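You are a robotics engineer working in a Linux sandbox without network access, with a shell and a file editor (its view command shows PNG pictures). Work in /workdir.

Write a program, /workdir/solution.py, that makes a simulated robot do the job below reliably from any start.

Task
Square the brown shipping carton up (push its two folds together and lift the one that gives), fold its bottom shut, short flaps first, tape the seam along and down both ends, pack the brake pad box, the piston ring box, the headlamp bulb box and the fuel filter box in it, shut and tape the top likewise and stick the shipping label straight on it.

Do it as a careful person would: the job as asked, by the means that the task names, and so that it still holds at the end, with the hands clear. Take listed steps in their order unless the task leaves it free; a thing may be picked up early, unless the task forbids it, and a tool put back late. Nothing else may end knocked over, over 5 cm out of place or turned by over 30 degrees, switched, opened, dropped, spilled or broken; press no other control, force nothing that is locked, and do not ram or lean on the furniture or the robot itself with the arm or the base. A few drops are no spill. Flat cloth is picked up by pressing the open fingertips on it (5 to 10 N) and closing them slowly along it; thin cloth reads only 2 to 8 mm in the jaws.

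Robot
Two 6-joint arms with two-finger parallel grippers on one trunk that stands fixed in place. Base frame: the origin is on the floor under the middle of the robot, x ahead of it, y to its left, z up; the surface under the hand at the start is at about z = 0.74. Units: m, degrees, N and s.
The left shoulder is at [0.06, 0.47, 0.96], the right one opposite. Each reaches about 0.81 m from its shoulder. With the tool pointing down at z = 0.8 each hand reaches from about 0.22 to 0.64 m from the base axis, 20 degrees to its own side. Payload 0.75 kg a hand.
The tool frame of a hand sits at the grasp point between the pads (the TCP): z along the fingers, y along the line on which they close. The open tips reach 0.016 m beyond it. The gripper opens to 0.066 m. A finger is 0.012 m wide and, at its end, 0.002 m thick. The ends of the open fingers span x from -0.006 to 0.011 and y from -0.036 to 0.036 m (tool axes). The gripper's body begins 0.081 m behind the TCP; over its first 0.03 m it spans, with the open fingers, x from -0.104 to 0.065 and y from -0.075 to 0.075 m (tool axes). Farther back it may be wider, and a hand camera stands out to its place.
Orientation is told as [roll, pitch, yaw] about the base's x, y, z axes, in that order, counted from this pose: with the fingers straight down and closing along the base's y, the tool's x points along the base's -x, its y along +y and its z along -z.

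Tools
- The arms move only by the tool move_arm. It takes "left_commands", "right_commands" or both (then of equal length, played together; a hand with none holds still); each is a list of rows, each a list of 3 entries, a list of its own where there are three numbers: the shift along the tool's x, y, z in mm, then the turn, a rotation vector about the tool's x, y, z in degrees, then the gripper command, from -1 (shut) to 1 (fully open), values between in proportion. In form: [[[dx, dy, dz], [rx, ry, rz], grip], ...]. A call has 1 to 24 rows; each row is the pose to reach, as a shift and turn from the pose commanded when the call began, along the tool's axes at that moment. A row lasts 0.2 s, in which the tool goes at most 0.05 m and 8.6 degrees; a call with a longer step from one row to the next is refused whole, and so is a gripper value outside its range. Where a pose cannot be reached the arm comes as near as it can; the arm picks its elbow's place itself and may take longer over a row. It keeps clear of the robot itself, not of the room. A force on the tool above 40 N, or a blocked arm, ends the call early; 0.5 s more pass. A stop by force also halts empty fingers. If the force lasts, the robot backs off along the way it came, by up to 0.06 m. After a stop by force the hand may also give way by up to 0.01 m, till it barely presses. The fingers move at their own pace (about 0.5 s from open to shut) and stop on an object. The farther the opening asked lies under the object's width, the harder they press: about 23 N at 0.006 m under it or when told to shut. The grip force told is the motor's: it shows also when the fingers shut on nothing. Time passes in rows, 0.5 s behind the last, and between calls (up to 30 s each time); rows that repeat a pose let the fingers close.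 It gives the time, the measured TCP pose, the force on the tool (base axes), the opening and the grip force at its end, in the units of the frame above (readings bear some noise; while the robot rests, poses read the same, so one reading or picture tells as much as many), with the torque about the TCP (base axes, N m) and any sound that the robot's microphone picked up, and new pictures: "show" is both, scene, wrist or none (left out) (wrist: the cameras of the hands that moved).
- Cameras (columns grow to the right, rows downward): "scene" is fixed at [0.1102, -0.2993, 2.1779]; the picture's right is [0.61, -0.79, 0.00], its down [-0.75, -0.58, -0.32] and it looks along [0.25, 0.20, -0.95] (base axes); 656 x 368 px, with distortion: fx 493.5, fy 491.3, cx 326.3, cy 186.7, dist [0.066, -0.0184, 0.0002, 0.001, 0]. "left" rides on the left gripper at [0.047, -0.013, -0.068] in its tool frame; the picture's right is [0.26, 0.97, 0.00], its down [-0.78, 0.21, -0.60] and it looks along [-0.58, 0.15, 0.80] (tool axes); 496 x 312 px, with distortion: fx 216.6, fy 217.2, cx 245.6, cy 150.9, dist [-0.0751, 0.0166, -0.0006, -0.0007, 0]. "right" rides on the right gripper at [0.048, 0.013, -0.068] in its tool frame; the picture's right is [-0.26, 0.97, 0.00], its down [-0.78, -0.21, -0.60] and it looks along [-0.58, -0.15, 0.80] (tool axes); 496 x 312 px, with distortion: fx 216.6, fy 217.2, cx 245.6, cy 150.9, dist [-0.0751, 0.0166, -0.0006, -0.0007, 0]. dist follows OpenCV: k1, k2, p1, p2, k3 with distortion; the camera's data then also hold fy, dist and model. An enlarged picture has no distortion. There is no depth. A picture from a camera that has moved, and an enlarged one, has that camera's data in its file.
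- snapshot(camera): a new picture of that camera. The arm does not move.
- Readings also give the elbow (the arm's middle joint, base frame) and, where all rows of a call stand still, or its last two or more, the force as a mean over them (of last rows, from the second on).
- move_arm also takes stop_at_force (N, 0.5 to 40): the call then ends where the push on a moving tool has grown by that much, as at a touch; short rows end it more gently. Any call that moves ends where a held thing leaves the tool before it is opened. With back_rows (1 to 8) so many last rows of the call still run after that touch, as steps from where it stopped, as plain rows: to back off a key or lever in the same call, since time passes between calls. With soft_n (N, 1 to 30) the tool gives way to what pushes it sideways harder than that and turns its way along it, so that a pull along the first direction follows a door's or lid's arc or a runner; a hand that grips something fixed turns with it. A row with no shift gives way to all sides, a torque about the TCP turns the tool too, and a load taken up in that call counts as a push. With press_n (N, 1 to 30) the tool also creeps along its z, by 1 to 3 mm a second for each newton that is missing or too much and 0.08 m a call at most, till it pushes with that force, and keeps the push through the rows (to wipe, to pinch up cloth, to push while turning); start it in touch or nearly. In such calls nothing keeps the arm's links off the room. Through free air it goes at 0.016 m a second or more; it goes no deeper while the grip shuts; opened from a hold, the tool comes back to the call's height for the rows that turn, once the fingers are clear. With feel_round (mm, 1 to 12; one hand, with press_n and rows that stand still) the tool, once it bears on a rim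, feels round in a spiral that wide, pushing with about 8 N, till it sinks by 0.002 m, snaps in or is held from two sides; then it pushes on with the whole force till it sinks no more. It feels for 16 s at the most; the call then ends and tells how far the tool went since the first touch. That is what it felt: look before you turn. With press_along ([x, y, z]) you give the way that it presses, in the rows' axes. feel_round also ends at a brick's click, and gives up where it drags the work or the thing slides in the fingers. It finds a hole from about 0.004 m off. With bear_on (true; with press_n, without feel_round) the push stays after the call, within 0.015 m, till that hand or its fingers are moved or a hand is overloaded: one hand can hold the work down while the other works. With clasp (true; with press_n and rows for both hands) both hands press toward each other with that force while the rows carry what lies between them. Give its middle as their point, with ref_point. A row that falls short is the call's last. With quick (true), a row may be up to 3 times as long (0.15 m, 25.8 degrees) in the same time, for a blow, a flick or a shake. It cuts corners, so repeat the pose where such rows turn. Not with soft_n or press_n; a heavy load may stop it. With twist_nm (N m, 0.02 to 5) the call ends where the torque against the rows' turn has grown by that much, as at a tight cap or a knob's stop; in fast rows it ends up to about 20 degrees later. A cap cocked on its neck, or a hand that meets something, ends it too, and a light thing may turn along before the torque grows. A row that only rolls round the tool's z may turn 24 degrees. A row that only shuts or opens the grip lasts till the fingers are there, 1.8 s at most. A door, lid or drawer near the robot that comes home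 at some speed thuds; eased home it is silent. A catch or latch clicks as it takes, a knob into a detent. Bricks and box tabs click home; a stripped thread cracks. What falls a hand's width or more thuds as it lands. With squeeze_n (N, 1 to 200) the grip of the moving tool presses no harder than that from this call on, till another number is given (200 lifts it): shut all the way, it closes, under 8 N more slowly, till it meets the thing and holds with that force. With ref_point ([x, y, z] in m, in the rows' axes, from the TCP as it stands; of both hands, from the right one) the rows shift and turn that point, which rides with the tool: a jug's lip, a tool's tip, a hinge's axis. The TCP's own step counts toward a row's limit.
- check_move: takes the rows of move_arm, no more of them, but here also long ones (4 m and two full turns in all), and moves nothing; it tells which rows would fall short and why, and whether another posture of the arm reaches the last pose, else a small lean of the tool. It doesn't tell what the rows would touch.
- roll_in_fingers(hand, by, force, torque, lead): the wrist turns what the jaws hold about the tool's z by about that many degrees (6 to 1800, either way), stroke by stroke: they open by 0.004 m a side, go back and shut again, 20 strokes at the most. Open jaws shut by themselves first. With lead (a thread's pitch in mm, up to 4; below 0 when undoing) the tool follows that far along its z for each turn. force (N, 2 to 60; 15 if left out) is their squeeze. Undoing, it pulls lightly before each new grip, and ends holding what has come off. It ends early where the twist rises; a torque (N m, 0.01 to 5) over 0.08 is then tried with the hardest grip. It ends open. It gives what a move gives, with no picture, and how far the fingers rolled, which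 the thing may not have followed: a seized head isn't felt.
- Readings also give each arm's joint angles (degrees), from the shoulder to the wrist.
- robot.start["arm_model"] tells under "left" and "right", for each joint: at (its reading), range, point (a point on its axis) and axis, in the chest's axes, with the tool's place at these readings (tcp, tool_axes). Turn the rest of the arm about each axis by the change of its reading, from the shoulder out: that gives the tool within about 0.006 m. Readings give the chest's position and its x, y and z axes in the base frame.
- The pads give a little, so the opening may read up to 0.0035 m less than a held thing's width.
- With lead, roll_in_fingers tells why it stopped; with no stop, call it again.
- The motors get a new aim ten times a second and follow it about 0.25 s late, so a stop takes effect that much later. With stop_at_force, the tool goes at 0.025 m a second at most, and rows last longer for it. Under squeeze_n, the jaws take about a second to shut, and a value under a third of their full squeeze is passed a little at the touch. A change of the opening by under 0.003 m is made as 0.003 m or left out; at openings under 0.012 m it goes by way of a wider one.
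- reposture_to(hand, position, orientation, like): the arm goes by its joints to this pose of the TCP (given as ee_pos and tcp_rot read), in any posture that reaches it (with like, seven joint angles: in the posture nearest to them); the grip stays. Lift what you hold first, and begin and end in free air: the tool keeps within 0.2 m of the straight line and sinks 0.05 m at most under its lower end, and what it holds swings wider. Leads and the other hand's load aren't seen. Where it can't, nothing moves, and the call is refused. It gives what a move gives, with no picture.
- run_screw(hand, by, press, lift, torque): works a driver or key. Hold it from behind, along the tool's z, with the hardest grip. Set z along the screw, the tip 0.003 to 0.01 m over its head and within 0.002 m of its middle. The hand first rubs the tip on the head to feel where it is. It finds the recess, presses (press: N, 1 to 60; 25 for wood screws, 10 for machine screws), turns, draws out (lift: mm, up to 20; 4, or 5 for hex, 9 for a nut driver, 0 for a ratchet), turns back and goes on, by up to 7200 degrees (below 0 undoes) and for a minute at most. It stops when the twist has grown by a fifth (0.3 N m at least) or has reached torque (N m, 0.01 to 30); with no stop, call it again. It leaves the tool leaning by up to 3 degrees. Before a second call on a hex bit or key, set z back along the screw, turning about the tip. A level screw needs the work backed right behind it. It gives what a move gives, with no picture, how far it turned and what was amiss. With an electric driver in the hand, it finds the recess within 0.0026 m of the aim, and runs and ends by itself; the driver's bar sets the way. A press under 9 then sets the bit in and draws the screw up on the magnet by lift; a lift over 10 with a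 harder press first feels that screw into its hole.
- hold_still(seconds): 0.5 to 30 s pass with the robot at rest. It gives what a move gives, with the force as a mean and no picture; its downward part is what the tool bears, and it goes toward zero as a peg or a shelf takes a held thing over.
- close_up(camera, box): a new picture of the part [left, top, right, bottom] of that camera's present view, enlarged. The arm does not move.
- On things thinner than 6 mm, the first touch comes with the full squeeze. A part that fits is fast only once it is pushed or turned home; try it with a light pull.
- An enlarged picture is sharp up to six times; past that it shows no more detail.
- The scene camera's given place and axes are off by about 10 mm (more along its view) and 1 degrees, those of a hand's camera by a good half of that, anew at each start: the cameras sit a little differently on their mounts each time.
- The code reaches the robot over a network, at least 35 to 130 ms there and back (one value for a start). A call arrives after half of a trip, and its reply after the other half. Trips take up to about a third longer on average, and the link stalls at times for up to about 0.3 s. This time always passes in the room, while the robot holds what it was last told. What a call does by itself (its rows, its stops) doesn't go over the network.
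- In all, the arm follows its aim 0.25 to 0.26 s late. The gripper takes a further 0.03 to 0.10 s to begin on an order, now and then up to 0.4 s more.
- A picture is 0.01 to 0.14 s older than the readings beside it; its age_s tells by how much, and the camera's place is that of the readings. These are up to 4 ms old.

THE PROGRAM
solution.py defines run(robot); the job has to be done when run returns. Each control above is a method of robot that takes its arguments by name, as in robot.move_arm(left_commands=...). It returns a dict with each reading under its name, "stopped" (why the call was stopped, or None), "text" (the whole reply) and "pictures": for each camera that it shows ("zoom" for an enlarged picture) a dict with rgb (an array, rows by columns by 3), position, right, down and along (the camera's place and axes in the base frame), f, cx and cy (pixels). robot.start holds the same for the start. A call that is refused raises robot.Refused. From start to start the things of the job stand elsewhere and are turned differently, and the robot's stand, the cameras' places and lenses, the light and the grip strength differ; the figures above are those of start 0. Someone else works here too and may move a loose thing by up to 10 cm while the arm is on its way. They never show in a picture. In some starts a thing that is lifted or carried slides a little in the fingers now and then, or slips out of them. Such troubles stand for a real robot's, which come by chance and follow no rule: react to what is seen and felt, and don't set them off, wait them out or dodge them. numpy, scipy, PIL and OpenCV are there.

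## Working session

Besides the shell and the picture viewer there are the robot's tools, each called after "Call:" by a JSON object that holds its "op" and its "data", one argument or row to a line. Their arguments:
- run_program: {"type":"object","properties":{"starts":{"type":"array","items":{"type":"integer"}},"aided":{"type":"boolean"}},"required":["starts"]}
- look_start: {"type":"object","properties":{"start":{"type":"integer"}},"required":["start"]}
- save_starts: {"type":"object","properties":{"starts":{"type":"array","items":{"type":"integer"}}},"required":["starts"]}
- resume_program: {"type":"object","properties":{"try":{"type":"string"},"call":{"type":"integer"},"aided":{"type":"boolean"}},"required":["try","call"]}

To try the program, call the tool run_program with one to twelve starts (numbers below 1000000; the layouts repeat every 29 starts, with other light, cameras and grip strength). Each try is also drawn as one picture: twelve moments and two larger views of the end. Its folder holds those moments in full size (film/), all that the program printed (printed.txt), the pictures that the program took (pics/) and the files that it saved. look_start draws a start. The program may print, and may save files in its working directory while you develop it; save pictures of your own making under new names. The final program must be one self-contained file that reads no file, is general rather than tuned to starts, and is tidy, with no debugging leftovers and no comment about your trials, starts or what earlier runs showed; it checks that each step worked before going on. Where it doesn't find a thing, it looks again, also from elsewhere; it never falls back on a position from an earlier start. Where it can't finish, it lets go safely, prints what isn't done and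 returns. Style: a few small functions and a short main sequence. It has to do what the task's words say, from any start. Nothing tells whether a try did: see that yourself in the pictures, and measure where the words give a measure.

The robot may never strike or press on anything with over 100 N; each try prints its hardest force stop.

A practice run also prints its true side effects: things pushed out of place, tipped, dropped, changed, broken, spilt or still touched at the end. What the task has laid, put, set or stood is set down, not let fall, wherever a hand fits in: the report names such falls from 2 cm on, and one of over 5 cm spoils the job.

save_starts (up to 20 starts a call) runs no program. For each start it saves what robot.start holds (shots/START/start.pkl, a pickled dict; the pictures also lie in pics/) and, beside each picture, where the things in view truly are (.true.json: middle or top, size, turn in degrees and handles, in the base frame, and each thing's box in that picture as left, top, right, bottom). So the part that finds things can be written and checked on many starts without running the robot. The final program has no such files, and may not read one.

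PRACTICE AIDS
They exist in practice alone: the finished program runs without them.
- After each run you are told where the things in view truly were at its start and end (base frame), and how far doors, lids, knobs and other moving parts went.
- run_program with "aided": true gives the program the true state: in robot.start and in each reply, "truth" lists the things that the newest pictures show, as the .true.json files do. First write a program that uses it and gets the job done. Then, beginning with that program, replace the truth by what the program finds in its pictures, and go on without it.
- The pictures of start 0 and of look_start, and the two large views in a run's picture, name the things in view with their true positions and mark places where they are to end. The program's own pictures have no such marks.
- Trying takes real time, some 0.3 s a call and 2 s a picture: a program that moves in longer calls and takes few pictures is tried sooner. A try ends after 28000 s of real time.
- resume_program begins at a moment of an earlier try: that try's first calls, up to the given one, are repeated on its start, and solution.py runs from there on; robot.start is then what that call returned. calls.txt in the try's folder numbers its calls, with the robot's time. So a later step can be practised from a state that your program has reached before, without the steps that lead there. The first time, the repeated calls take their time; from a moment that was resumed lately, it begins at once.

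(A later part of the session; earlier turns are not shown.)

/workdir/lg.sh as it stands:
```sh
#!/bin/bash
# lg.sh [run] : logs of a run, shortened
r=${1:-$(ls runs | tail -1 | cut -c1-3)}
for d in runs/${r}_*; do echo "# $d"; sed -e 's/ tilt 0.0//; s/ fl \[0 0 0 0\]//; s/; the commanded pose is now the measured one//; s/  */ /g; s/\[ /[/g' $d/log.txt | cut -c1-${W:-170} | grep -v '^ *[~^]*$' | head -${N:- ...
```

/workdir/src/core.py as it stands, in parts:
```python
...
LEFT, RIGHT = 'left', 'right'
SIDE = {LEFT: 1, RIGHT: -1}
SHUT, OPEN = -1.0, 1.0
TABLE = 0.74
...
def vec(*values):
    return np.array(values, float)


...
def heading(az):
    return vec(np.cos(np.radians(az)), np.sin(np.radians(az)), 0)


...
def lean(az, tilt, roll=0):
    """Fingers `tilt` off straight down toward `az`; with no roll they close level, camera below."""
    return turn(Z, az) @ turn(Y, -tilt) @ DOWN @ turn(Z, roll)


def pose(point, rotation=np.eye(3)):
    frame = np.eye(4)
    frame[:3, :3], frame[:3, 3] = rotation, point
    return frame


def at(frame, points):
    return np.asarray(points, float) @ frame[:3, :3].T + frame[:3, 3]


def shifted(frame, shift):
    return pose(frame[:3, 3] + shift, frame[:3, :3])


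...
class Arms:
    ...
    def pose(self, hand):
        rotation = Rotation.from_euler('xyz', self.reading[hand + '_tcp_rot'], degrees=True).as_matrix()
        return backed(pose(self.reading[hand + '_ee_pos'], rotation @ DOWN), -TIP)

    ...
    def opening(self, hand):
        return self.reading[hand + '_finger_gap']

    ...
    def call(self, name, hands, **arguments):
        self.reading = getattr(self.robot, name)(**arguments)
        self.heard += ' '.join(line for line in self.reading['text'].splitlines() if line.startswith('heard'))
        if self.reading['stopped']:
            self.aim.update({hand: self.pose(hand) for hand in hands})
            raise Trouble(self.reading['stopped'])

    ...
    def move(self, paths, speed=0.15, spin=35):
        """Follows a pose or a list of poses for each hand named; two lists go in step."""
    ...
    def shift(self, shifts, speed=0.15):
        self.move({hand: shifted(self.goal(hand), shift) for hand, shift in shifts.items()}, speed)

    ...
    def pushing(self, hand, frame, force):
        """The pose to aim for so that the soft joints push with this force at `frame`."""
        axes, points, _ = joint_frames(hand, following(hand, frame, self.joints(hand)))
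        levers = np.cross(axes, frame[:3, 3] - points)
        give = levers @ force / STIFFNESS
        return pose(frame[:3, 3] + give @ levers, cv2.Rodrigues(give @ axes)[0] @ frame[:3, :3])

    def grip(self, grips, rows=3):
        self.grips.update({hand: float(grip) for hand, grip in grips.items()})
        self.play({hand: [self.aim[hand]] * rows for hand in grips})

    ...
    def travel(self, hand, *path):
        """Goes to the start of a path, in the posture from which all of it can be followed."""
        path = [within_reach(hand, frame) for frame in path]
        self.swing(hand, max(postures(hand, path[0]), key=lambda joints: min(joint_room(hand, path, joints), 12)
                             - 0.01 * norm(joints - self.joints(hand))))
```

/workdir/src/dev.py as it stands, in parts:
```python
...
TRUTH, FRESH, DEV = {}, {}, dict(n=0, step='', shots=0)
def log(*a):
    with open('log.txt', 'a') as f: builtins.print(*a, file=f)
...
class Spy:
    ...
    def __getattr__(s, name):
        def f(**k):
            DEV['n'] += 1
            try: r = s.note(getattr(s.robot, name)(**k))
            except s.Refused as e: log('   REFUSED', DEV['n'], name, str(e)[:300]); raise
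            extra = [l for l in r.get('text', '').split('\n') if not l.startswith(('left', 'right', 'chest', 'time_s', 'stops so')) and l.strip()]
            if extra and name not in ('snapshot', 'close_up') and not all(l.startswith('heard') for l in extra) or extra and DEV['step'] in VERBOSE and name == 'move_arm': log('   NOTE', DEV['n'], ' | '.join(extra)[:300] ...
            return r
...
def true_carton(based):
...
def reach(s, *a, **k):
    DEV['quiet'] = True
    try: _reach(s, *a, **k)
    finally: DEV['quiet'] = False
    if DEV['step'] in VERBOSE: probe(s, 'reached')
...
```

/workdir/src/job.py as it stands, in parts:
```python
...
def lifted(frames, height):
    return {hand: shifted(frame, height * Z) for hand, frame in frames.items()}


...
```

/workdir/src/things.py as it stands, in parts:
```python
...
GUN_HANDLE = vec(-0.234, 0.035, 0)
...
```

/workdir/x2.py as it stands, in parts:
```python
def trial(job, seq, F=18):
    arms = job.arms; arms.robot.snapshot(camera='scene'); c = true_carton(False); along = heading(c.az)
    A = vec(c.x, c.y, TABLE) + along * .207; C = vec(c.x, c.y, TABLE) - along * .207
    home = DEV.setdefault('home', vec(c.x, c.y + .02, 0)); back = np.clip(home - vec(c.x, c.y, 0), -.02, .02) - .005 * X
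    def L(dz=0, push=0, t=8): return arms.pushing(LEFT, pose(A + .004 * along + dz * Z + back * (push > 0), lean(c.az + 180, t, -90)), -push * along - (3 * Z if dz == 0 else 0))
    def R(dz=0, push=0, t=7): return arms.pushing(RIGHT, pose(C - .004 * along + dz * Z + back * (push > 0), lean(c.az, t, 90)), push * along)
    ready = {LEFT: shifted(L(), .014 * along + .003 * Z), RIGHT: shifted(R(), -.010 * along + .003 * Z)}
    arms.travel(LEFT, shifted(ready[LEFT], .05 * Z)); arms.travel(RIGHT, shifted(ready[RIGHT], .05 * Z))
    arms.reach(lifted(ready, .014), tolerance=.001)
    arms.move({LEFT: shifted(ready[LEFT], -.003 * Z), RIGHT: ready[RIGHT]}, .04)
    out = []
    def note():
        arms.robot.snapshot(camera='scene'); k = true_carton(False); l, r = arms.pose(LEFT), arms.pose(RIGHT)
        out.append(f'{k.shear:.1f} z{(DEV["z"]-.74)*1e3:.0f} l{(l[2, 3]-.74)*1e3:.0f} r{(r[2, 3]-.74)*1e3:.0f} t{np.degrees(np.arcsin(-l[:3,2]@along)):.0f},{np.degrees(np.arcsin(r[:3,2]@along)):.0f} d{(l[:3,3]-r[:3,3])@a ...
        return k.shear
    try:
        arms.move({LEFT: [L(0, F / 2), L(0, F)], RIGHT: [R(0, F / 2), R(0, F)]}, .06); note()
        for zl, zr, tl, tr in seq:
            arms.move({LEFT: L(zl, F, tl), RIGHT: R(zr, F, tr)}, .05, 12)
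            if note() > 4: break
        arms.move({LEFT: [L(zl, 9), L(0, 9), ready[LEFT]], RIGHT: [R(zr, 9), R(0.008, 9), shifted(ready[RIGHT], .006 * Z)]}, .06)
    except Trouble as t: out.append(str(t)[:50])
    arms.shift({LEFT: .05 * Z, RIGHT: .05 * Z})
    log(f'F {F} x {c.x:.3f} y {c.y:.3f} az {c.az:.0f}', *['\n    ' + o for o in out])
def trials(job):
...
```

```bash
cd /workdir; grep -n "clasp" e*.py | cut -c1-260 | head -5; cat > x3.py <<'E'
exec(open('/workdir/x2.py').read()) if False else None
def trial(job, tl, tr, forces, F=16):
    arms = job.arms; arms.robot.snapshot(camera='scene'); c = true_carton(False); along = heading(c.az)
    A = vec(c.x, c.y, TABLE) + along * .207; C = vec(c.x, c.y, TABLE) - along * .207
    home = DEV.setdefault('home', vec(c.x, c.y + .01, 0)); back = np.clip(home - vec(c.x, c.y, 0), -.02, .02) - .005 * X
    def L(dz=0, push=0, t=8): return arms.pushing(LEFT, pose(A + .004 * along + dz * Z + back * (push > 0), lean(c.az + 180, t, -90)), -push * along - (3 * Z if dz == 0 else 0))
    def R(dz=0, push=0, t=7): return arms.pushing(RIGHT, pose(C - .004 * along + dz * Z + back * (push > 0), lean(c.az, t, 90)), push * along)
    ready = {LEFT: shifted(L(), .014 * along + .003 * Z), RIGHT: shifted(R(), -.010 * along + .003 * Z)}
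    arms.travel(LEFT, shifted(ready[LEFT], .05 * Z)); arms.travel(RIGHT, shifted(ready[RIGHT], .05 * Z))
    arms.reach(lifted(ready, .014), tolerance=.001)
    arms.move({LEFT: shifted(ready[LEFT], -.003 * Z), RIGHT: ready[RIGHT]}, .04)
    out = []
    def note():
        arms.robot.snapshot(camera='scene'); k = true_carton(False); l, r = arms.pose(LEFT), arms.pose(RIGHT)
        out.append(f'{k.shear:.1f} z{(DEV["z"]-.74)*1e3:.0f} l{(l[2, 3]-.74)*1e3:.0f} r{(r[2, 3]-.74)*1e3:.0f} t{np.degrees(np.arcsin(-l[:3,2]@along)):.0f},{np.degrees(np.arcsin(r[:3,2]@along)):.0f} d{(l[:3,3]-r[:3,3])@along*1e3:.0f} F{arms.reading["left_ft_force"][1]:.0f},{arms.reading["right_ft_force"][1]:.0f}')
        return k.shear
    try:
        arms.move({LEFT: [L(0, F / 2), L(0, F)], RIGHT: [R(0, F / 2), R(0, F)]}, .06); note()
        arms.move({LEFT: [L(.045, F, 8), L(.04, F, tl)], RIGHT: [R(.05, F, 7), R(.05, F, tr)]}, .05, 12); note()
        for f in forces:
            if f > 0: arms.move({LEFT: L(.04, f, tl), RIGHT: R(.05, f, tr)}, .05)
            else:
                rows = [[[0, 0, 0], [0, 0, 0], -1]] * 12
                arms.call('move_arm', SIDE, left_commands=rows, right_commands=rows, press_n=-f, clasp=True); out.append(arms.reading['text'][-150:].replace('\n', ' '))
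            if note() > 4: break
        arms.move({LEFT: [L(.04, 9), L(0, 9), ready[LEFT]], RIGHT: [R(.05, 9), R(0.008, 9), shifted(ready[RIGHT], .006 * Z)]}, .06)
    except Trouble as t: out.append(str(t)[:50])
    arms.shift({LEFT: .05 * Z, RIGHT: .05 * Z})
    log(f'F {F} x {c.x:.3f} y {c.y:.3f} az {c.az:.0f}', *['\n    ' + o for o in out])
def trials(job):
    job.arms.grip({LEFT: SHUT, RIGHT: SHUT}); job.arms.obstacles.pop('carton')
    trial(job, 34, 7, (20, 22, 24, 26, 28, 30))
    trial(job, 34, 7, (-22, -26, -30))
STEPS = (survey, trials)
E
./b.py -x x3.py
```

```text
e19.py:4:    def clasp(c,az,roll,out):
e19.py:8:    P=clasp(c+Z*.09,az,-20,.04)
e19.py:10:    b.go(**clasp(c,az,-45,.02),v=.1); b.snap('scene'); rep(b,'ready')
e19.py:11:    b.move(**clasp(c,az,-45,-.016),v=.05,show='scene'); rep(b,'clasp')
e19.py:13:    L=[clasp(c+(e-c)*u+Z*h,az+(90-az)*u,-45+90*u,-.016) for u,h in ((0,.02),(.12,.035),(.25,.05),(.37,.06),(.5,.06),(.62,.06),(.75,.055),(.87,.04),(1,.025),(1,.002))]
```

Call:
{"op": "run_program", "data": {
  "starts": [7],
  "aided": true
}}

```text
start 7: the program ran to its end; ended at 48 s after 38 calls; force stops 0; side effects: spares carton is still touched; picture: runs/063_start7/film.png
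truly, at the start (base frame, m): brake pad box middle [0.404, -0.366, 0.764], turned -7.0 degrees; brown shipping carton inside top [0.393, -0.004, 0.828], turned -99.0 degrees; piston ring box middle [0.399, -0.466, 0.76], turned 0.0 degrees; headlamp bulb box middle [0.554, -0.373, 0.769], turned -2.0 degrees; fuel filter box middle [0.549, -0.473, 0.768], turned -5.0 degrees; shipping label middle [0.533, 0.414, 0.824], turned -89.0 degrees; brown shipping carton back bottom flap middle [0.317, -0.163, 0.752], turned to 0.0 degrees (shut 90.0, open 0.0); brown shipping carton back wall middle [0.409, -0.179, 0.752], turned to 178.0 degrees (shut 90.0, open 0.0); brown shipping carton left bottom flap middle [0.354, 0.038, 0.749], turned to 0.0 degrees (shut 90.0, open 0.0); brown shipping carton front bottom flap middle [0.344, 0.004, 0.742], turned to 0.0 degrees (shut 90.0, open 0.0); brown shipping carton back top flap middle [0.502, -0.194, 0.752], turned to 0.0 degrees (shut 90.0, open 0.0); brown shipping carton left wall middle [0.442, 0.024, 0.749], turned to 2.0 degrees (shut 90.0, open 0.0); spares board middle [0.487, -0.42, 0.75], turned -93.0 degrees; brown shipping carton left top flap middle [0.531, 0.009, 0.749], turned to 0.0 degrees (shut 90.0, open 0.0); brown shipping carton front top flap middle [0.529, -0.026, 0.742], turned to 0.0 degrees (shut 90.0, open 0.0); red tape gun middle [0.473, 0.266, 0.778], turned 1.0 degrees
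truly, at the end (base frame, m): brake pad box middle [0.404, -0.365, 0.764], turned -7.0 degrees; brown shipping carton inside top [0.406, -0.004, 0.875], turned -101.0 degrees; piston ring box middle [0.399, -0.465, 0.76], turned 0.0 degrees; headlamp bulb box middle [0.554, -0.373, 0.769], turned -2.0 degrees; fuel filter box middle [0.549, -0.473, 0.768], turned -5.0 degrees; shipping label middle [0.533, 0.414, 0.824], turned -89.0 degrees; brown shipping carton left wall middle [0.458, 0.036, 0.803], turned to 2.1 degrees (shut 90.0, open 0.0); brown shipping carton left bottom flap middle [0.37, 0.053, 0.804], turned to -0.1 degrees (shut 90.0, open 0.0); brown shipping carton left top flap middle [0.546, 0.02, 0.801], turned to 0.0 degrees (shut 90.0, open 0.0); red tape gun middle [0.473, 0.267, 0.778], turned 1.0 degrees; brown shipping carton front bottom flap middle [0.359, 0.021, 0.791], turned to 0.2 degrees (shut 90.0, open 0.0); brown shipping carton back wall middle [0.42, -0.162, 0.769], turned to 177.9 degrees (shut 90.0, open 0.0); brown shipping carton front top flap middle [0.544, -0.014, 0.788], turned to 0.3 degrees (shut 90.0, open 0.0); brown shipping carton back bottom flap middle [0.328, -0.145, 0.77], turned to 0.4 degrees (shut 90.0, open 0.0); brown shipping carton back top flap middle [0.513, -0.18, 0.767], turned to 0.0 degrees (shut 90.0, open 0.0); spares board middle [0.487, -0.42, 0.75], turned -93.0 degrees
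truly, parts that move: brown shipping carton back bottom flap turns from 90 (shut) to 0 (open) degrees: 0 at the start, 0 to 0.4 on the way, 0.4 at the end; brown shipping carton back wall turns from 90 (shut) to 0 (open) degrees: 178 at the start, 177.9 to 178 on the way, 177.9 at the end; brown shipping carton left bottom flap turns from 90 (shut) to 0 (open) degrees: 0 at the start, -0.1 to 0 on the way, -0.1 at the end; brown shipping carton front bottom flap turns from 90 (shut) to 0 (open) degrees: 0 at the start, 0 to 0.3 on the way, 0.2 at the end; brown shipping carton back top flap turns from 90 (shut) to 0 (open) degrees: 0 at the start, -0.2 to 0 on the way, 0 at the end; brown shipping carton left wall turns from 90 (shut) to 0 (open) degrees: 2 at the start, 2 to 2.1 on the way, 2.1 at the end; brown shipping carton left top flap turns from 90 (shut) to 0 (open) degrees: 0 at the start, 0 to 0 on the way, 0 at the end; brown shipping carton front top flap turns from 90 (shut) to 0 (open) degrees: 0 at the start, 0 to 0.3 on the way, 0.3 at the end
```

```bash
cd /workdir; ./lg.sh
```

```text
# runs/063_start7
== 0 survey call 1 t=0.0
== 1 trials call 5 t=5.3
 NOTE 23 stopped in row 1 (left hand): the arm was blocked
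F 16 x 0.423 y -0.095 az 81 
 2.0 z7 l3 r4 t11,8 d413 F15,-19 
 2.0 z44 l38 r44 t36,9 d415 F13,-15 
 2.0 z45 l39 r46 t37,9 d414 F18,-21 
 2.0 z46 l39 r47 t37,9 d414 F22,-23 
 stopped in row 1 (left hand): the arm was blocked;
 NOTE 37 stopped in row 10 (left hand): the arm was blocked
F 16 x 0.426 y -0.088 az 79 
 2.0 z7 l2 r5 t10,8 d413 F23,-16 
 2.1 z41 l35 r43 t35,8 d415 F12,-17 
 stopped in row 10 (left hand): the arm was blocked
== end call 38 t 47.5
```

```bash
cd /workdir; cat > x3.py <<'E'
def trial(job, tl, tr, zr, F=20, gr=-1, shift=0):
    arms = job.arms; arms.robot.snapshot(camera='scene'); c = true_carton(False); along = heading(c.az)
    A = vec(c.x, c.y, TABLE) + along * .207; C = vec(c.x, c.y, TABLE) - along * .207
    home = DEV.setdefault('home', vec(c.x, c.y + shift, 0)); back = np.clip(home - vec(c.x, c.y, 0), -.02, .02) - .005 * X
    g = (gr + 1) * .033; tool = lean(c.az, tr)
    def L(dz=0, push=0): return arms.pushing(LEFT, pose(A + .002 * along + dz * Z + back * (push > 0), lean(c.az + 180, tl, -90)), -push * along - (3 * Z if dz == 0 else 0))
    def R(dz=0, push=0): return arms.pushing(RIGHT, pose(C - .002 * along + (zr + dz) * Z + back * (push > 0) + g / 2 * tool[:, 0] * (1, 1, -1), lean(c.az, tr, 90)), push * along)
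    ready = {LEFT: shifted(L(), .012 * along + .003 * Z), RIGHT: shifted(R(), -.010 * along + .001 * Z)}
    arms.grip({RIGHT: gr})
    arms.travel(LEFT, shifted(ready[LEFT], .05 * Z)); arms.travel(RIGHT, shifted(ready[RIGHT], .05 * Z))
    arms.reach(lifted(ready, .012), tolerance=.001)
    arms.move({LEFT: shifted(ready[LEFT], -.003 * Z), RIGHT: ready[RIGHT]}, .04)
    out = []
    def note():
        arms.robot.snapshot(camera='scene'); k = true_carton(False); l, r = arms.pose(LEFT), arms.pose(RIGHT)
        out.append(f'{k.shear:.1f} z{(DEV["z"]-.74)*1e3:.0f} l{(l[2, 3]-.74)*1e3:.1f} r{(r[2, 3]-.74)*1e3:.1f} t{np.degrees(np.arcsin(-l[:3,2]@along)):.0f},{np.degrees(np.arcsin(r[:3,2]@along)):.0f} d{(l[:3,3]-r[:3,3])@along*1e3:.0f} F{arms.reading["left_ft_force"][1]:.0f},{arms.reading["right_ft_force"][1]:.0f} Fz{arms.reading["left_ft_force"][2]:.0f},{arms.reading["right_ft_force"][2]:.0f} g{arms.opening(RIGHT)*1e3:.0f}')
        return (l[:3,3]-r[:3,3])@along
    try:
        note(); arms.move({LEFT: L(0, 6), RIGHT: R(0, 6)}, .04)
        if note() > .40:
            arms.move({LEFT: L(0, F), RIGHT: R(0, F)}, .06); note()
            arms.move({LEFT: L(0, F), RIGHT: R(.022, F)}, .04); note()
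        arms.move({LEFT: [L(0, 7), ready[LEFT]], RIGHT: [R(0.008, 7), shifted(ready[RIGHT], .004 * Z)]}, .06)
    except Trouble as t: out.append(str(t)[:50])
    arms.shift({LEFT: .05 * Z, RIGHT: .05 * Z})
    log(f'{tl} {tr} zr {zr} F {F} x {c.x:.3f} y {c.y:.3f} az {c.az:.0f}', *['\n    ' + o for o in out[1:]], '   first', out[0][7:22])
def trials(job):
    job.arms.grip({LEFT: SHUT, RIGHT: SHUT}); job.arms.obstacles.pop('carton')
    trial(job, 8, 7, .003, 10, shift=-.012)
    for zr in (.009, .011, .013): trial(job, 27, 28, zr)
    trial(job, 8, 28, .011)
    trial(job, 27, 7, .009)
STEPS = (survey, trials)
E
./b.py -x x3.py; sed -i 's/^for d in/for d in/' lg.sh
```

```text
(no output)
```

Call:
{"op": "run_program", "data": {
  "starts": [7],
  "aided": true
}}

```text
start 7: the program ran to its end; ended at 108 s after 110 calls; force stops 0; side effects: spares board was pushed out of place; picture: runs/064_start7/film.png
truly, at the start (base frame, m): brake pad box middle [0.404, -0.366, 0.764], turned -7.0 degrees; brown shipping carton inside top [0.393, -0.004, 0.828], turned -99.0 degrees; piston ring box middle [0.399, -0.466, 0.76], turned 0.0 degrees; headlamp bulb box middle [0.554, -0.373, 0.769], turned -2.0 degrees; fuel filter box middle [0.549, -0.473, 0.768], turned -5.0 degrees; shipping label middle [0.533, 0.414, 0.824], turned -89.0 degrees; brown shipping carton back bottom flap middle [0.317, -0.163, 0.752], turned to 0.0 degrees (shut 90.0, open 0.0); brown shipping carton back wall middle [0.409, -0.179, 0.752], turned to 178.0 degrees (shut 90.0, open 0.0); brown shipping carton left bottom flap middle [0.354, 0.038, 0.749], turned to 0.0 degrees (shut 90.0, open 0.0); brown shipping carton front bottom flap middle [0.344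, 0.004, 0.742], turned to 0.0 degrees (shut 90.0, open 0.0); brown shipping carton back top flap middle [0.502, -0.194, 0.752], turned to 0.0 degrees (shut 90.0, open 0.0); brown shipping carton left wall middle [0.442, 0.024, 0.749], turned to 2.0 degrees (shut 90.0, open 0.0); spares board middle [0.487, -0.42, 0.75], turned -93.0 degrees; brown shipping carton left top flap middle [0.531, 0.009, 0.749], turned to 0.0 degrees (shut 90.0, open 0.0); brown shipping carton front top flap middle [0.529, -0.026, 0.742], turned to 0.0 degrees (shut 90.0, open 0.0); red tape gun middle [0.473, 0.266, 0.778], turned 1.0 degrees
truly, at the end (base frame, m): brake pad box middle [0.4, -0.458, 0.764], turned 1.0 degrees; brown shipping carton inside top [0.355, -0.071, 0.828], turned -89.0 degrees; piston ring box middle [0.408, -0.541, 0.76], turned 5.0 degrees; headlamp bulb box middle [0.552, -0.433, 0.769], turned 4.0 degrees; fuel filter box middle [0.558, -0.533, 0.768], turned 2.0 degrees; shipping label middle [0.533, 0.414, 0.824], turned -89.0 degrees; brown shipping carton left wall middle [0.399, -0.034, 0.749], turned to 2.0 degrees (shut 90.0, open 0.0); brown shipping carton left bottom flap middle [0.309, -0.036, 0.749], turned to -0.6 degrees (shut 90.0, open 0.0); brown shipping carton right wall middle [0.404, -0.275, 0.745], turned to 2.0 degrees (shut 90.0, open 0.0); brown shipping carton left top flap middle [0.489, -0.032, 0.749], turned to 0.0 degrees (shut 90.0, open 0.0); brown shipping carton right bottom flap middle [0.315, -0.277, 0.745], turned to 0.8 degrees (shut 90.0, open 0.0); brown shipping carton front bottom flap middle [0.306, -0.072, 0.742], turned to 0.9 degrees (shut 90.0, open 0.0); spares board middle [0.491, -0.488, 0.75], turned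 -87.0 degrees; brown shipping carton back wall middle [0.404, -0.239, 0.752], turned to 178.0 degrees (shut 90.0, open 0.0); brown shipping carton front top flap middle [0.493, -0.067, 0.742], turned to 0.1 degrees (shut 90.0, open 0.0); brown shipping carton back bottom flap middle [0.31, -0.242, 0.752], turned to -0.5 degrees (shut 90.0, open 0.0)
truly, parts that move: brown shipping carton back bottom flap turns from 90 (shut) to 0 (open) degrees: 0 at the start, -0.6 to 0 on the way, -0.5 at the end; brown shipping carton back wall turns from 90 (shut) to 0 (open) degrees: 178 at the start, 172.7 to 178 on the way, 178 at the end; brown shipping carton left bottom flap turns from 90 (shut) to 0 (open) degrees: 0 at the start, -0.6 to 0 on the way, -0.6 at the end; brown shipping carton front bottom flap turns from 90 (shut) to 0 (open) degrees: 0 at the start, 0 to 1 on the way, 0.9 at the end; brown shipping carton back top flap turns from 90 (shut) to 0 (open) degrees: 0 at the start, -1.2 to 0 on the way, -0.9 at the end; brown shipping carton left wall turns from 90 (shut) to 0 (open) degrees: 2 at the start, 2 to 7.3 on the way, 2 at the end; brown shipping carton left top flap turns from 90 (shut) to 0 (open) degrees: 0 at the start, 0 to 0 on the way, 0 at the end; brown shipping carton front top flap turns from 90 (shut) to 0 (open) degrees: 0 at the start, 0 to 0.1 on the way, 0.1 at the end
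```

```bash
cd /workdir; ./lg.sh
```

```text
# runs/064_start7
== 0 survey call 1 t=0.0
== 1 trials call 5 t=5.4
8 7 zr 0.003 F 10 x 0.423 y -0.095 az 81 
 2.0 z7 l2.3 r9.3 t9,9 d412 F14,1 Fz8,2 g0 
 2.0 z6 l2.4 r8.9 t9,9 d411 F18,-6 Fz8,9 g0 
 2.0 z13 l2.5 r22.7 t10,8 d411 F16,-4 Fz7,-5 g0 first l1.9 r10.0 t8,8
27 28 zr 0.009 F 20 x 0.422 y -0.101 az 81 
 2.0 z8 l3.9 r16.3 t28,29 d416 F11,-1 Fz11,2 g0 
 2.0 z10 l9.9 r18.5 t31,31 d338 F8,-1 Fz1,1 g0 
 2.0 z10 l10.0 r35.3 t31,31 d338 F8,0 Fz2,-5 g0 first l3.4 r20.6 t27,
27 28 zr 0.011 F 20 x 0.399 y -0.153 az 85 
 2.0 z7 l4.0 r13.9 t28,29 d409 F13,-5 Fz12,2 g0 
 2.0 z10 l11.6 r19.6 t31,31 d341 F6,-1 Fz2,3 g0 
 2.0 z10 l11.6 r35.2 t31,31 d339 F8,0 Fz2,-4 g0 first l3.7 r21.8 t27,
27 28 zr 0.013 F 20 x 0.391 y -0.171 az 90 
 2.0 z7 l4.1 r16.4 t28,29 d401 F3,-1 Fz4,2 g0 
 2.0 z8 l11.6 r19.9 t30,31 d347 F8,-0 Fz2,1 g0 
 2.0 z8 l11.7 r35.3 t30,32 d345 F7,0 Fz2,-3 g0 first l3.8 r26.6 t27,
8 28 zr 0.011 F 20 x 0.390 y -0.180 az 91 
 2.0 z7 l2.5 r13.6 t9,29 d398 F10,0 Fz7,3 g0 first l2.0 r22.6 t8,2
27 7 zr 0.009 F 20 x 0.390 y -0.176 az 91 
 2.0 z6 l3.9 r10.4 t28,8 d413 F7,-6 Fz6,2 g0 
 2.0 z6 l4.4 r10.3 t29,9 d412 F28,-24 Fz8,3 g0 
 7.3 z15 l4.4 r25.8 t29,10 d411 F26,-20 Fz6,-2 g0 first l3.9 r12.9 t27,
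== end call 110 t 107.8
```

```bash
cd /workdir; cat > x3.py <<'E'
def trial(job, tl, tr, zr, zl=0, roll=90, lift=.022):
    arms = job.arms; arms.robot.snapshot(camera='scene'); c = true_carton(False); along = heading(c.az)
    A = vec(c.x, c.y, TABLE) + along * .207; C = vec(c.x, c.y, TABLE) - along * .207
    home = DEV.setdefault('home', vec(c.x, at(job.gun_home, GUN_HANDLE)[1] - .165 - .207, 0)); back = np.clip(home - vec(c.x, c.y, 0), -.06, .06) - .004 * X
    def L(dz=0, push=0, b=1): return arms.pushing(LEFT, pose(A + .002 * along + dz * Z + back * b, lean(c.az + 180, tl, -90)), -push * along - (3 * Z if dz == 0 else 0))
    def R(dz=0, push=0, b=1): return arms.pushing(RIGHT, pose(C - .005 * along + (zr + dz) * Z + back * b, lean(c.az, tr, roll)), push * along)
    ready = {LEFT: shifted(L(b=0), .012 * along + .003 * Z), RIGHT: shifted(R(b=0), -.012 * along)}
    arms.travel(LEFT, shifted(ready[LEFT], .05 * Z)); arms.travel(RIGHT, shifted(ready[RIGHT], .05 * Z))
    arms.reach(lifted(ready, .012), tolerance=.0015)
    arms.move({LEFT: shifted(ready[LEFT], -.003 * Z), RIGHT: ready[RIGHT]}, .04)
    def note():
        arms.robot.snapshot(camera='scene'); k = true_carton(False); l, r = arms.pose(LEFT), arms.pose(RIGHT)
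        return k.shear, f'{k.shear:.1f} z{(DEV["z"]-.74)*1e3:.0f} l{(l[2, 3]-.74)*1e3:.1f} r{(r[2, 3]-.74)*1e3:.1f} d{(l[:3,3]-r[:3,3])@along*1e3:.0f} F{arms.reading["left_ft_force"][1]:.0f},{arms.reading["right_ft_force"][1]:.0f}'
    first = last = F = ''
    try:
        arms.move({LEFT: [L(0, 7, 0), L(0, 8)], RIGHT: [R(0, 7, 0), R(0, 8)]}, .05); first = note()[1]
        if lift:
            arms.move({LEFT: L(zl, 10), RIGHT: R(lift, 10)}, .04)
            for F in (13, 16, 18, 20, 21.5):
                arms.move({LEFT: L(zl, F), RIGHT: R(lift, F)}, .06); sh, last = note()
                if sh > 3: break
        arms.move({LEFT: [L(0, 7), shifted(L(), .012 * along + .003 * Z)], RIGHT: [R(0.006, 7), shifted(R(), -.012 * along + .006 * Z)]}, .06)
    except Trouble as t: last += str(t)[:50]
    arms.shift({LEFT: .05 * Z, RIGHT: .05 * Z})
    log(f'L{tl} R{tr},{roll} zr {zr} zl {zl} az {c.az:.0f}: F={F} | {first[4:]} | {last}')
def trials(job):
    job.arms.grip({LEFT: SHUT, RIGHT: SHUT}); job.arms.obstacles.pop('carton')
    trial(job, 8, 7, 0, lift=0)
    trial(job, 8, 7, 0); trial(job, 29, 7, 0); trial(job, 29, 7, .007); trial(job, 8, 7, .007); trial(job, 29, 7, 0, .035, lift=.045); trial(job, 29, 30, 0); trial(job, 29, 0, 0, roll=0); trial(job, 18, 7, 0)
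STEPS = (survey, trials)
E
./b.py -x x3.py
```

```text
(no output)
```

Call:
{"op": "run_program", "data": {
  "starts": [1,9,21],
  "aided": true
}}

```text
start 1: the program ran to its end; ended at 167 s after 194 calls; force stops 0; side effects: spares carton is still touched; spares carton left is still touched; picture: runs/065_start1/film.png
truly, at the start (base frame, m): brake pad box middle [0.54, -0.304, 0.764], turned -94.0 degrees; brown shipping carton inside top [0.365, 0.11, 0.828], turned -99.0 degrees; piston ring box middle [0.44, -0.305, 0.76], turned -87.0 degrees; headlamp bulb box middle [0.541, -0.454, 0.769], turned -89.0 degrees; fuel filter box middle [0.441, -0.455, 0.768], turned -92.0 degrees; shipping label middle [0.498, 0.51, 0.824], turned -89.0 degrees; brown shipping carton back wall middle [0.383, -0.064, 0.752], turned to 178.0 degrees (shut 90.0, open 0.0); brown shipping carton back bottom flap middle [0.291, -0.05, 0.752], turned to 0.0 degrees (shut 90.0, open 0.0); brown shipping carton left bottom flap middle [0.325, 0.152, 0.749], turned to 0.0 degrees (shut 90.0, open 0.0); brown shipping carton front bottom flap middle [0.316, 0.118, 0.742], turned to 0.0 degrees (shut 90.0, open 0.0); brown shipping carton back top flap middle [0.476, -0.078, 0.752], turned to 0.0 degrees (shut 90.0, open 0.0); brown shipping carton left wall middle [0.414, 0.138, 0.749], turned to 2.0 degrees (shut 90.0, open 0.0); brown shipping carton left top flap middle [0.503, 0.125, 0.749], turned to 0.0 degrees (shut 90.0, open 0.0); brown shipping carton front top flap middle [0.502, 0.09, 0.742], turned to 0.0 degrees (shut 90.0, open 0.0); red tape gun middle [0.438, 0.363, 0.778], turned 1.0 degrees; spares board middle [0.491, -0.389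, 0.75], turned -180.0 degrees
truly, at the end (base frame, m): brake pad box middle [0.538, -0.332, 0.764], turned -93.0 degrees; brown shipping carton inside top [0.362, 0.072, 0.857], turned -96.0 degrees; piston ring box middle [0.439, -0.333, 0.76], turned -86.0 degrees; headlamp bulb box middle [0.54, -0.482, 0.769], turned -88.0 degrees; fuel filter box middle [0.441, -0.483, 0.768], turned -92.0 degrees; shipping label middle [0.498, 0.51, 0.824], turned -89.0 degrees; brown shipping carton left wall middle [0.411, 0.111, 0.781], turned to 2.0 degrees (shut 90.0, open 0.0); brown shipping carton left bottom flap middle [0.321, 0.121, 0.782], turned to -0.1 degrees (shut 90.0, open 0.0); brown shipping carton left top flap middle [0.5, 0.101, 0.78], turned to -0.1 degrees (shut 90.0, open 0.0); brown shipping carton right wall middle [0.384, -0.126, 0.749], turned to 2.0 degrees (shut 90.0, open 0.0); brown shipping carton front bottom flap middle [0.313, 0.087, 0.771], turned to 0.4 degrees (shut 90.0, open 0.0); brown shipping carton front top flap middle [0.5, 0.067, 0.769], turned to 0.4 degrees (shut 90.0, open 0.0); brown shipping carton back wall middle [0.388, -0.092, 0.76], turned to 178.0 degrees (shut 90.0, open 0.0); red tape gun middle [0.439, 0.364, 0.778], turned 1.0 degrees; brown shipping carton back bottom flap middle [0.295, -0.082, 0.761], turned to 0.0 degrees (shut 90.0, open 0.0); brown shipping carton back top flap middle [0.481, -0.102, 0.759], turned to -0.4 degrees (shut 90.0, open 0.0)
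truly, parts that move: brown shipping carton back wall turns from 90 (shut) to 0 (open) degrees: 178 at the start, 172.2 to 178 on the way, 178 at the end; brown shipping carton back bottom flap turns from 90 (shut) to 0 (open) degrees: 0 at the start, -0.2 to 0.1 on the way, 0 at the end; brown shipping carton left bottom flap turns from 90 (shut) to 0 (open) degrees: 0 at the start, -0.2 to 0.1 on the way, -0.1 at the end; brown shipping carton front bottom flap turns from 90 (shut) to 0 (open) degrees: 0 at the start, 0 to 0.6 on the way, 0.4 at the end; brown shipping carton back top flap turns from 90 (shut) to 0 (open) degrees: 0 at the start, -0.7 to 0.1 on the way, -0.4 at the end; brown shipping carton left wall turns from 90 (shut) to 0 (open) degrees: 2 at the start, 2 to 7.8 on the way, 2 at the end; brown shipping carton left top flap turns from 90 (shut) to 0 (open) degrees: 0 at the start, -0.1 to 0 on the way, -0.1 at the end; brown shipping carton front top flap turns from 90 (shut) to 0 (open) degrees: 0 at the start, 0 to 0.5 on the way, 0.4 at the end

start 9: the program ran to its end; ended at 119 s after 133 calls; force stops 5, the hardest at 40 N; side effects: none; picture: runs/065_start9/film.png
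truly, at the start (base frame, m): brake pad box middle [0.636, -0.421, 0.764], turned -156.0 degrees; brown shipping carton inside top [0.391, 0.052, 0.828], turned -78.0 degrees; piston ring box middle [0.589, -0.333, 0.76], turned -149.0 degrees; headlamp bulb box middle [0.505, -0.493, 0.769], turned -151.0 degrees; fuel filter box middle [0.457, -0.405, 0.768], turned -154.0 degrees; shipping label middle [0.526, 0.464, 0.824], turned -93.0 degrees; brown shipping carton left bottom flap middle [0.339, 0.077, 0.749], turned to 0.0 degrees (shut 90.0, open 0.0); brown shipping carton front bottom flap middle [0.343, 0.042, 0.742], turned to 0.0 degrees (shut 90.0, open 0.0); brown shipping carton left wall middle [0.427, 0.096, 0.749], turned to 2.0 degrees (shut 90.0, open 0.0); brown shipping carton back bottom flap middle [0.378, -0.124, 0.752], turned to 0.0 degrees (shut 90.0, open 0.0); brown shipping carton back wall middle [0.47, -0.104, 0.752], turned to 178.0 degrees (shut 90.0, open 0.0); brown shipping carton left top flap middle [0.515, 0.115, 0.749], turned to 0.0 degrees (shut 90.0, open 0.0); brown shipping carton front top flap middle [0.526, 0.081, 0.742], turned to 0.0 degrees (shut 90.0, open 0.0); brown shipping carton back top flap middle [0.562, -0.085, 0.752], turned to 0.0 degrees (shut 90.0, open 0.0); red tape gun middle [0.457, 0.32, 0.778], turned -3.0 degrees; spares board middle [0.538, -0.418, 0.75], turned 118.0 degrees
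truly, at the end (base frame, m): brake pad box middle [0.636, -0.421, 0.764], turned -156.0 degrees; brown shipping carton inside top [0.396, 0.038, 0.828], turned -83.0 degrees; piston ring box middle [0.589, -0.333, 0.76], turned -149.0 degrees; headlamp bulb box middle [0.505, -0.493, 0.769], turned -151.0 degrees; fuel filter box middle [0.457, -0.394, 0.768], turned -153.0 degrees; shipping label middle [0.526, 0.464, 0.824], turned -93.0 degrees; brown shipping carton left wall middle [0.436, 0.078, 0.749], turned to 2.0 degrees (shut 90.0, open 0.0); brown shipping carton right wall middle [0.465, -0.161, 0.745], turned to 2.0 degrees (shut 90.0, open 0.0); brown shipping carton left bottom flap middle [0.347, 0.067, 0.749], turned to 0.1 degrees (shut 90.0, open 0.0); brown shipping carton right bottom flap middle [0.376, -0.171, 0.745], turned to -0.0 degrees (shut 90.0, open 0.0); brown shipping carton back wall middle [0.461, -0.125, 0.752], turned to 178.0 degrees (shut 90.0, open 0.0); brown shipping carton left top flap middle [0.525, 0.089, 0.749], turned to -0.0 degrees (shut 90.0, open 0.0); red tape gun middle [0.457, 0.32, 0.778], turned -3.0 degrees; brown shipping carton back bottom flap middle [0.368, -0.137, 0.751], turned to 0.2 degrees (shut 90.0, open 0.0); brown shipping carton front bottom flap middle [0.347, 0.032, 0.742], turned to 0.1 degrees (shut 90.0, open 0.0); brown shipping carton back top flap middle [0.554, -0.114, 0.751], turned to 0.1 degrees (shut 90.0, open 0.0)
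truly, parts that move: brown shipping carton left bottom flap turns from 90 (shut) to 0 (open) degrees: 0 at the start, 0 to 0.1 on the way, 0.1 at the end; brown shipping carton front bottom flap turns from 90 (shut) to 0 (open) degrees: 0 at the start, 0 to 0.1 on the way, 0.1 at the end; brown shipping carton left wall turns from 90 (shut) to 0 (open) degrees: 2 at the start, 2 to 2.1 on the way, 2 at the end; brown shipping carton back bottom flap turns from 90 (shut) to 0 (open) degrees: 0 at the start, 0 to 0.2 on the way, 0.2 at the end; brown shipping carton back wall turns from 90 (shut) to 0 (open) degrees: 178 at the start, 177.9 to 178 on the way, 178 at the end; brown shipping carton left top flap turns from 90 (shut) to 0 (open) degrees: 0 at the start, 0 to 0 on the way, -0 at the end; brown shipping carton front top flap turns from 90 (shut) to 0 (open) degrees: 0 at the start, 0 to 0.4 on the way, 0.4 at the end; brown shipping carton back top flap turns from 90 (shut) to 0 (open) degrees: 0 at the start, 0 to 0.1 on the way, 0.1 at the end

start 21: the program ran to its end; ended at 143 s after 160 calls; force stops 0; side effects: spares carton is still touched; spares carton left is still touched; picture: runs/065_start21/film.png
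truly, at the start (base frame, m): brake pad box middle [0.419, -0.446, 0.764], turned -9.0 degrees; brown shipping carton inside top [0.446, -0.042, 0.828], turned -85.0 degrees; piston ring box middle [0.41, -0.546, 0.76], turned -2.0 degrees; headlamp bulb box middle [0.568, -0.459, 0.769], turned -4.0 degrees; fuel filter box middle [0.559, -0.559, 0.768], turned -7.0 degrees; shipping label middle [0.541, 0.418, 0.824], turned -92.0 degrees; brown shipping carton left bottom flap middle [0.397, -0.012, 0.749], turned to 0.0 degrees (shut 90.0, open 0.0); brown shipping carton front bottom flap middle [0.397, -0.047, 0.742], turned to 0.0 degrees (shut 90.0, open 0.0); brown shipping carton left wall middle [0.487, -0.003, 0.749], turned to 2.0 degrees (shut 90.0, open 0.0); spares board middle [0.499, -0.504, 0.75], turned -95.0 degrees; brown shipping carton left top flap middle [0.577, 0.005, 0.749], turned to 0.0 degrees (shut 90.0, open 0.0); brown shipping carton back bottom flap middle [0.413, -0.216, 0.752], turned to 0.0 degrees (shut 90.0, open 0.0); brown shipping carton front top flap middle [0.584, -0.029, 0.742], turned to 0.0 degrees (shut 90.0, open 0.0); brown shipping carton right bottom flap middle [0.42, -0.251, 0.745], turned to -0.0 degrees (shut 90.0, open 0.0); brown shipping carton back wall middle [0.506, -0.207, 0.752], turned to 178.0 degrees (shut 90.0, open 0.0); red tape gun middle [0.474, 0.274, 0.778], turned -2.0 degrees
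truly, at the end (base frame, m): brake pad box middle [0.419, -0.446, 0.764], turned -9.0 degrees; brown shipping carton inside top [0.453, -0.019, 0.847], turned -85.0 degrees; piston ring box middle [0.41, -0.546, 0.76], turned -2.0 degrees; headlamp bulb box middle [0.568, -0.459, 0.769], turned -4.0 degrees; fuel filter box middle [0.559, -0.559, 0.768], turned -7.0 degrees; shipping label middle [0.541, 0.418, 0.824], turned -92.0 degrees; brown shipping carton left wall middle [0.493, 0.029, 0.778], turned to 6.4 degrees (shut 90.0, open 0.0); brown shipping carton left bottom flap middle [0.403, 0.022, 0.779], turned to -0.1 degrees (shut 90.0, open 0.0); brown shipping carton left top flap middle [0.583, 0.036, 0.777], turned to -0.1 degrees (shut 90.0, open 0.0); brown shipping carton right wall middle [0.512, -0.209, 0.744], turned to 6.4 degrees (shut 90.0, open 0.0); brown shipping carton right bottom flap middle [0.422, -0.216, 0.745], turned to 0.9 degrees (shut 90.0, open 0.0); brown shipping carton front bottom flap middle [0.402, -0.012, 0.762], turned to 0.3 degrees (shut 90.0, open 0.0); brown shipping carton front top flap middle [0.589, 0.003, 0.76], turned to 0.3 degrees (shut 90.0, open 0.0); red tape gun middle [0.475, 0.278, 0.778], turned 0.0 degrees; brown shipping carton back wall middle [0.509, -0.175, 0.761], turned to 173.6 degrees (shut 90.0, open 0.0); spares board middle [0.499, -0.504, 0.75], turned -95.0 degrees
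truly, parts that move: brown shipping carton left bottom flap turns from 90 (shut) to 0 (open) degrees: 0 at the start, -0.1 to 0.3 on the way, -0.1 at the end; brown shipping carton front bottom flap turns from 90 (shut) to 0 (open) degrees: 0 at the start, 0 to 0.4 on the way, 0.3 at the end; brown shipping carton left wall turns from 90 (shut) to 0 (open) degrees: 2 at the start, 2 to 21.1 on the way, 6.4 at the end; brown shipping carton left top flap turns from 90 (shut) to 0 (open) degrees: 0 at the start, -0.1 to 0.2 on the way, -0.1 at the end; brown shipping carton back bottom flap turns from 90 (shut) to 0 (open) degrees: 0 at the start, -0.7 to 0.4 on the way, -0.6 at the end; brown shipping carton front top flap turns from 90 (shut) to 0 (open) degrees: 0 at the start, 0 to 0.6 on the way, 0.3 at the end; brown shipping carton right bottom flap turns from 90 (shut) to 0 (open) degrees: -0 at the start, -0 to 1 on the way, 0.9 at the end; brown shipping carton back wall turns from 90 (shut) to 0 (open) degrees: 178 at the start, 158.9 to 178 on the way, 173.6 at the end
```

```bash
cd /workdir; ./lg.sh
```

```text
# runs/065_start1
== 0 survey call 1 t=0.0
== 1 trials call 5 t=5.4
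L8 R7,90 zr 0 zl 0 az 81: F= | z6 l0.6 r1.8 d418 F14,-0 | 
L8 R7,90 zr 0 zl 0 az 81: F=21.5 | z7 l0.1 r5.5 d418 F11,-4 | 2.1 z14 l-0.0 r19.6 d417 F29,-23
L29 R7,90 zr 0 zl 0 az 81: F=21.5 | z8 l0.8 r5.2 d414 F2,-5 | 7.8 z15 l1.8 r20.4 d412 F21,-21
L29 R7,90 zr 0.007 zl 0 az 82: F=21.5 | z7 l3.1 r8.3 d411 F10,-1 | 2.0 z16 l2.1 r26.8 d411 F24,-22
L8 R7,90 zr 0.007 zl 0 az 82: F=21.5 | z6 l0.9 r9.1 d417 F12,-1 | 7.4 z15 l-0.5 r26.3 d415 F29,-22
L29 R7,90 zr 0 zl 0.035 az 83: F=21.5 | z7 l1.1 r4.1 d414 F3,-11 | 2.0 z41 l30.9 r41.5 d413 F20,-22
L29 R30,90 zr 0 zl 0 az 83: F=21.5 | z6 l1.4 r1.5 d409 F7,1 | 2.0 z17 l2.8 r22.6 d409 F21,-18
L29 R0,0 zr 0 zl 0 az 83: F=21.5 | z6 l1.9 r2.1 d415 F9,0 | 2.0 z15 l1.5 r18.5 d414 F25,-23
L18 R7,90 zr 0 zl 0 az 83: F=13 | z7 l3.4 r2.6 d415 F11,0 | 6.8 z14 l1.8 r18.0 d414 F14,-10
== end call 194 t 167.1
# runs/065_start21
== 0 survey call 1 t=0.0
== 1 trials call 5 t=4.0
L8 R7,90 zr 0 zl 0 az 95: F= | z7 l-0.1 r3.7 d417 F-2,-10 | 
 NOTE 36 stopped in row 1 (right hand): the arm was blocked (hand on something outside)
L8 R7,90 zr 0 zl 0 az 95: F=20 | z7 l-0.2 r2.1 d417 F7,-12 | 2.1 z12 l-0.1 r13.0 d417 F26,-21stopped in row 1 (right hand): the arm was blocked
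 NOTE 57 stopped in row 1 (right hand): the arm was blocked (hand on something outside)
L29 R7,90 zr 0 zl 0 az 94: F=21.5 | z7 l-0.5 r2.1 d416 F4,-6 | 2.0 z14 l0.2 r15.1 d415 F23,-22stopped in row 1 (right hand): the arm was blocked
L29 R7,90 zr 0.007 zl 0 az 93: F=18 | z6 l-0.4 r8.8 d415 F8,-5 | 5.0 z14 l-0.4 r22.8 d414 F22,-18
L8 R7,90 zr 0.007 zl 0 az 89: F=18 | z7 l-0.4 r10.4 d415 F15,-8 | 5.7 z12 l-0.9 r21.3 d415 F27,-20
L29 R7,90 zr 0 zl 0.035 az 88: F=18 | z7 l-0.4 r3.5 d416 F8,-11 | 21.1 z39 l26.7 r39.4 d411 F14,-14
L29 R30,90 zr 0 zl 0 az 89: F=13 | z8 l7.5 r2.6 d409 F4,-5 | 6.6 z15 l7.1 r16.7 d409 F13,-11
L29 R0,0 zr 0 zl 0 az 91: F=13 | z7 l4.4 r4.1 d417 F15,-2 | 3.9 z10 l-0.1 r13.9 d416 F19,-12
L18 R7,90 zr 0 zl 0 az 92: F=13 | z7 l3.6 r0.7 d416 F15,-4 | 5.4 z12 l0.7 r14.4 d415 F19,-12
== end call 160 t 143.0
# runs/065_start9
== 0 survey call 1 t=0.0
== 1 trials call 5 t=4.0
L8 R7,90 zr 0 zl 0 az 102: F= | z7 l3.3 r-0.0 d422 F17,-5 | 
 NOTE 38 stopped in row 1 (right hand): the arm was blocked (hand on something outside)
L8 R7,90 zr 0 zl 0 az 101: F=21.5 | z6 l2.0 r2.0 d422 F18,-5 | 2.0 z13 l2.0 r15.3 d422 F31,-24stopped in row 1 (right hand): the arm was blocked
 NOTE 48 stopped in row 4 (left hand): the force on the tool passed its limit at 40 N (the readings are from after the stop)
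L29 R7,90 zr 0 zl 0 az 100: F= | | stopped in row 4 (left hand): the force on the too
 NOTE 58 stopped in row 4 (left hand): the force on the tool passed its limit at 40 N (the readings are from after the stop)
L29 R7,90 zr 0.007 zl 0 az 99: F= | | stopped in row 4 (left hand): the force on the too
 NOTE 79 stopped in row 1 (right hand): the arm was blocked
L8 R7,90 zr 0.007 zl 0 az 99: F=21.5 | z7 l2.0 r8.5 d420 F18,-4 | 2.1 z14 l2.2 r22.6 d420 F29,-23stopped in row 1 (right hand): the arm was blocked
L29 R7,90 zr 0 zl 0.035 az 98: F=21.5 | z7 l6.0 r0.6 d416 F10,-2 | 2.0 z39 l30.2 r40.7 d416 F24,-25
 NOTE 112 stopped in row 4 (left hand): the force on the tool passed its limit at 40 N (the readings are from after the stop)
L29 R30,90 zr 0 zl 0 az 98: F= | | stopped in row 4 (left hand): the force on the too
 NOTE 122 stopped in row 5 (left hand): the force on the tool passed its limit at 40 N (the readings are from after the stop)
L29 R0,0 zr 0 zl 0 az 98: F= | | stopped in row 5 (left hand): the force on the too
 NOTE 132 stopped in row 4 (left hand): the force on the tool passed its limit at 40 N (the readings are from after the stop)
L18 R7,90 zr 0 zl 0 az 97: F= | | stopped in row 4 (left hand): the force on the too
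== end call 133 t 118.8
```

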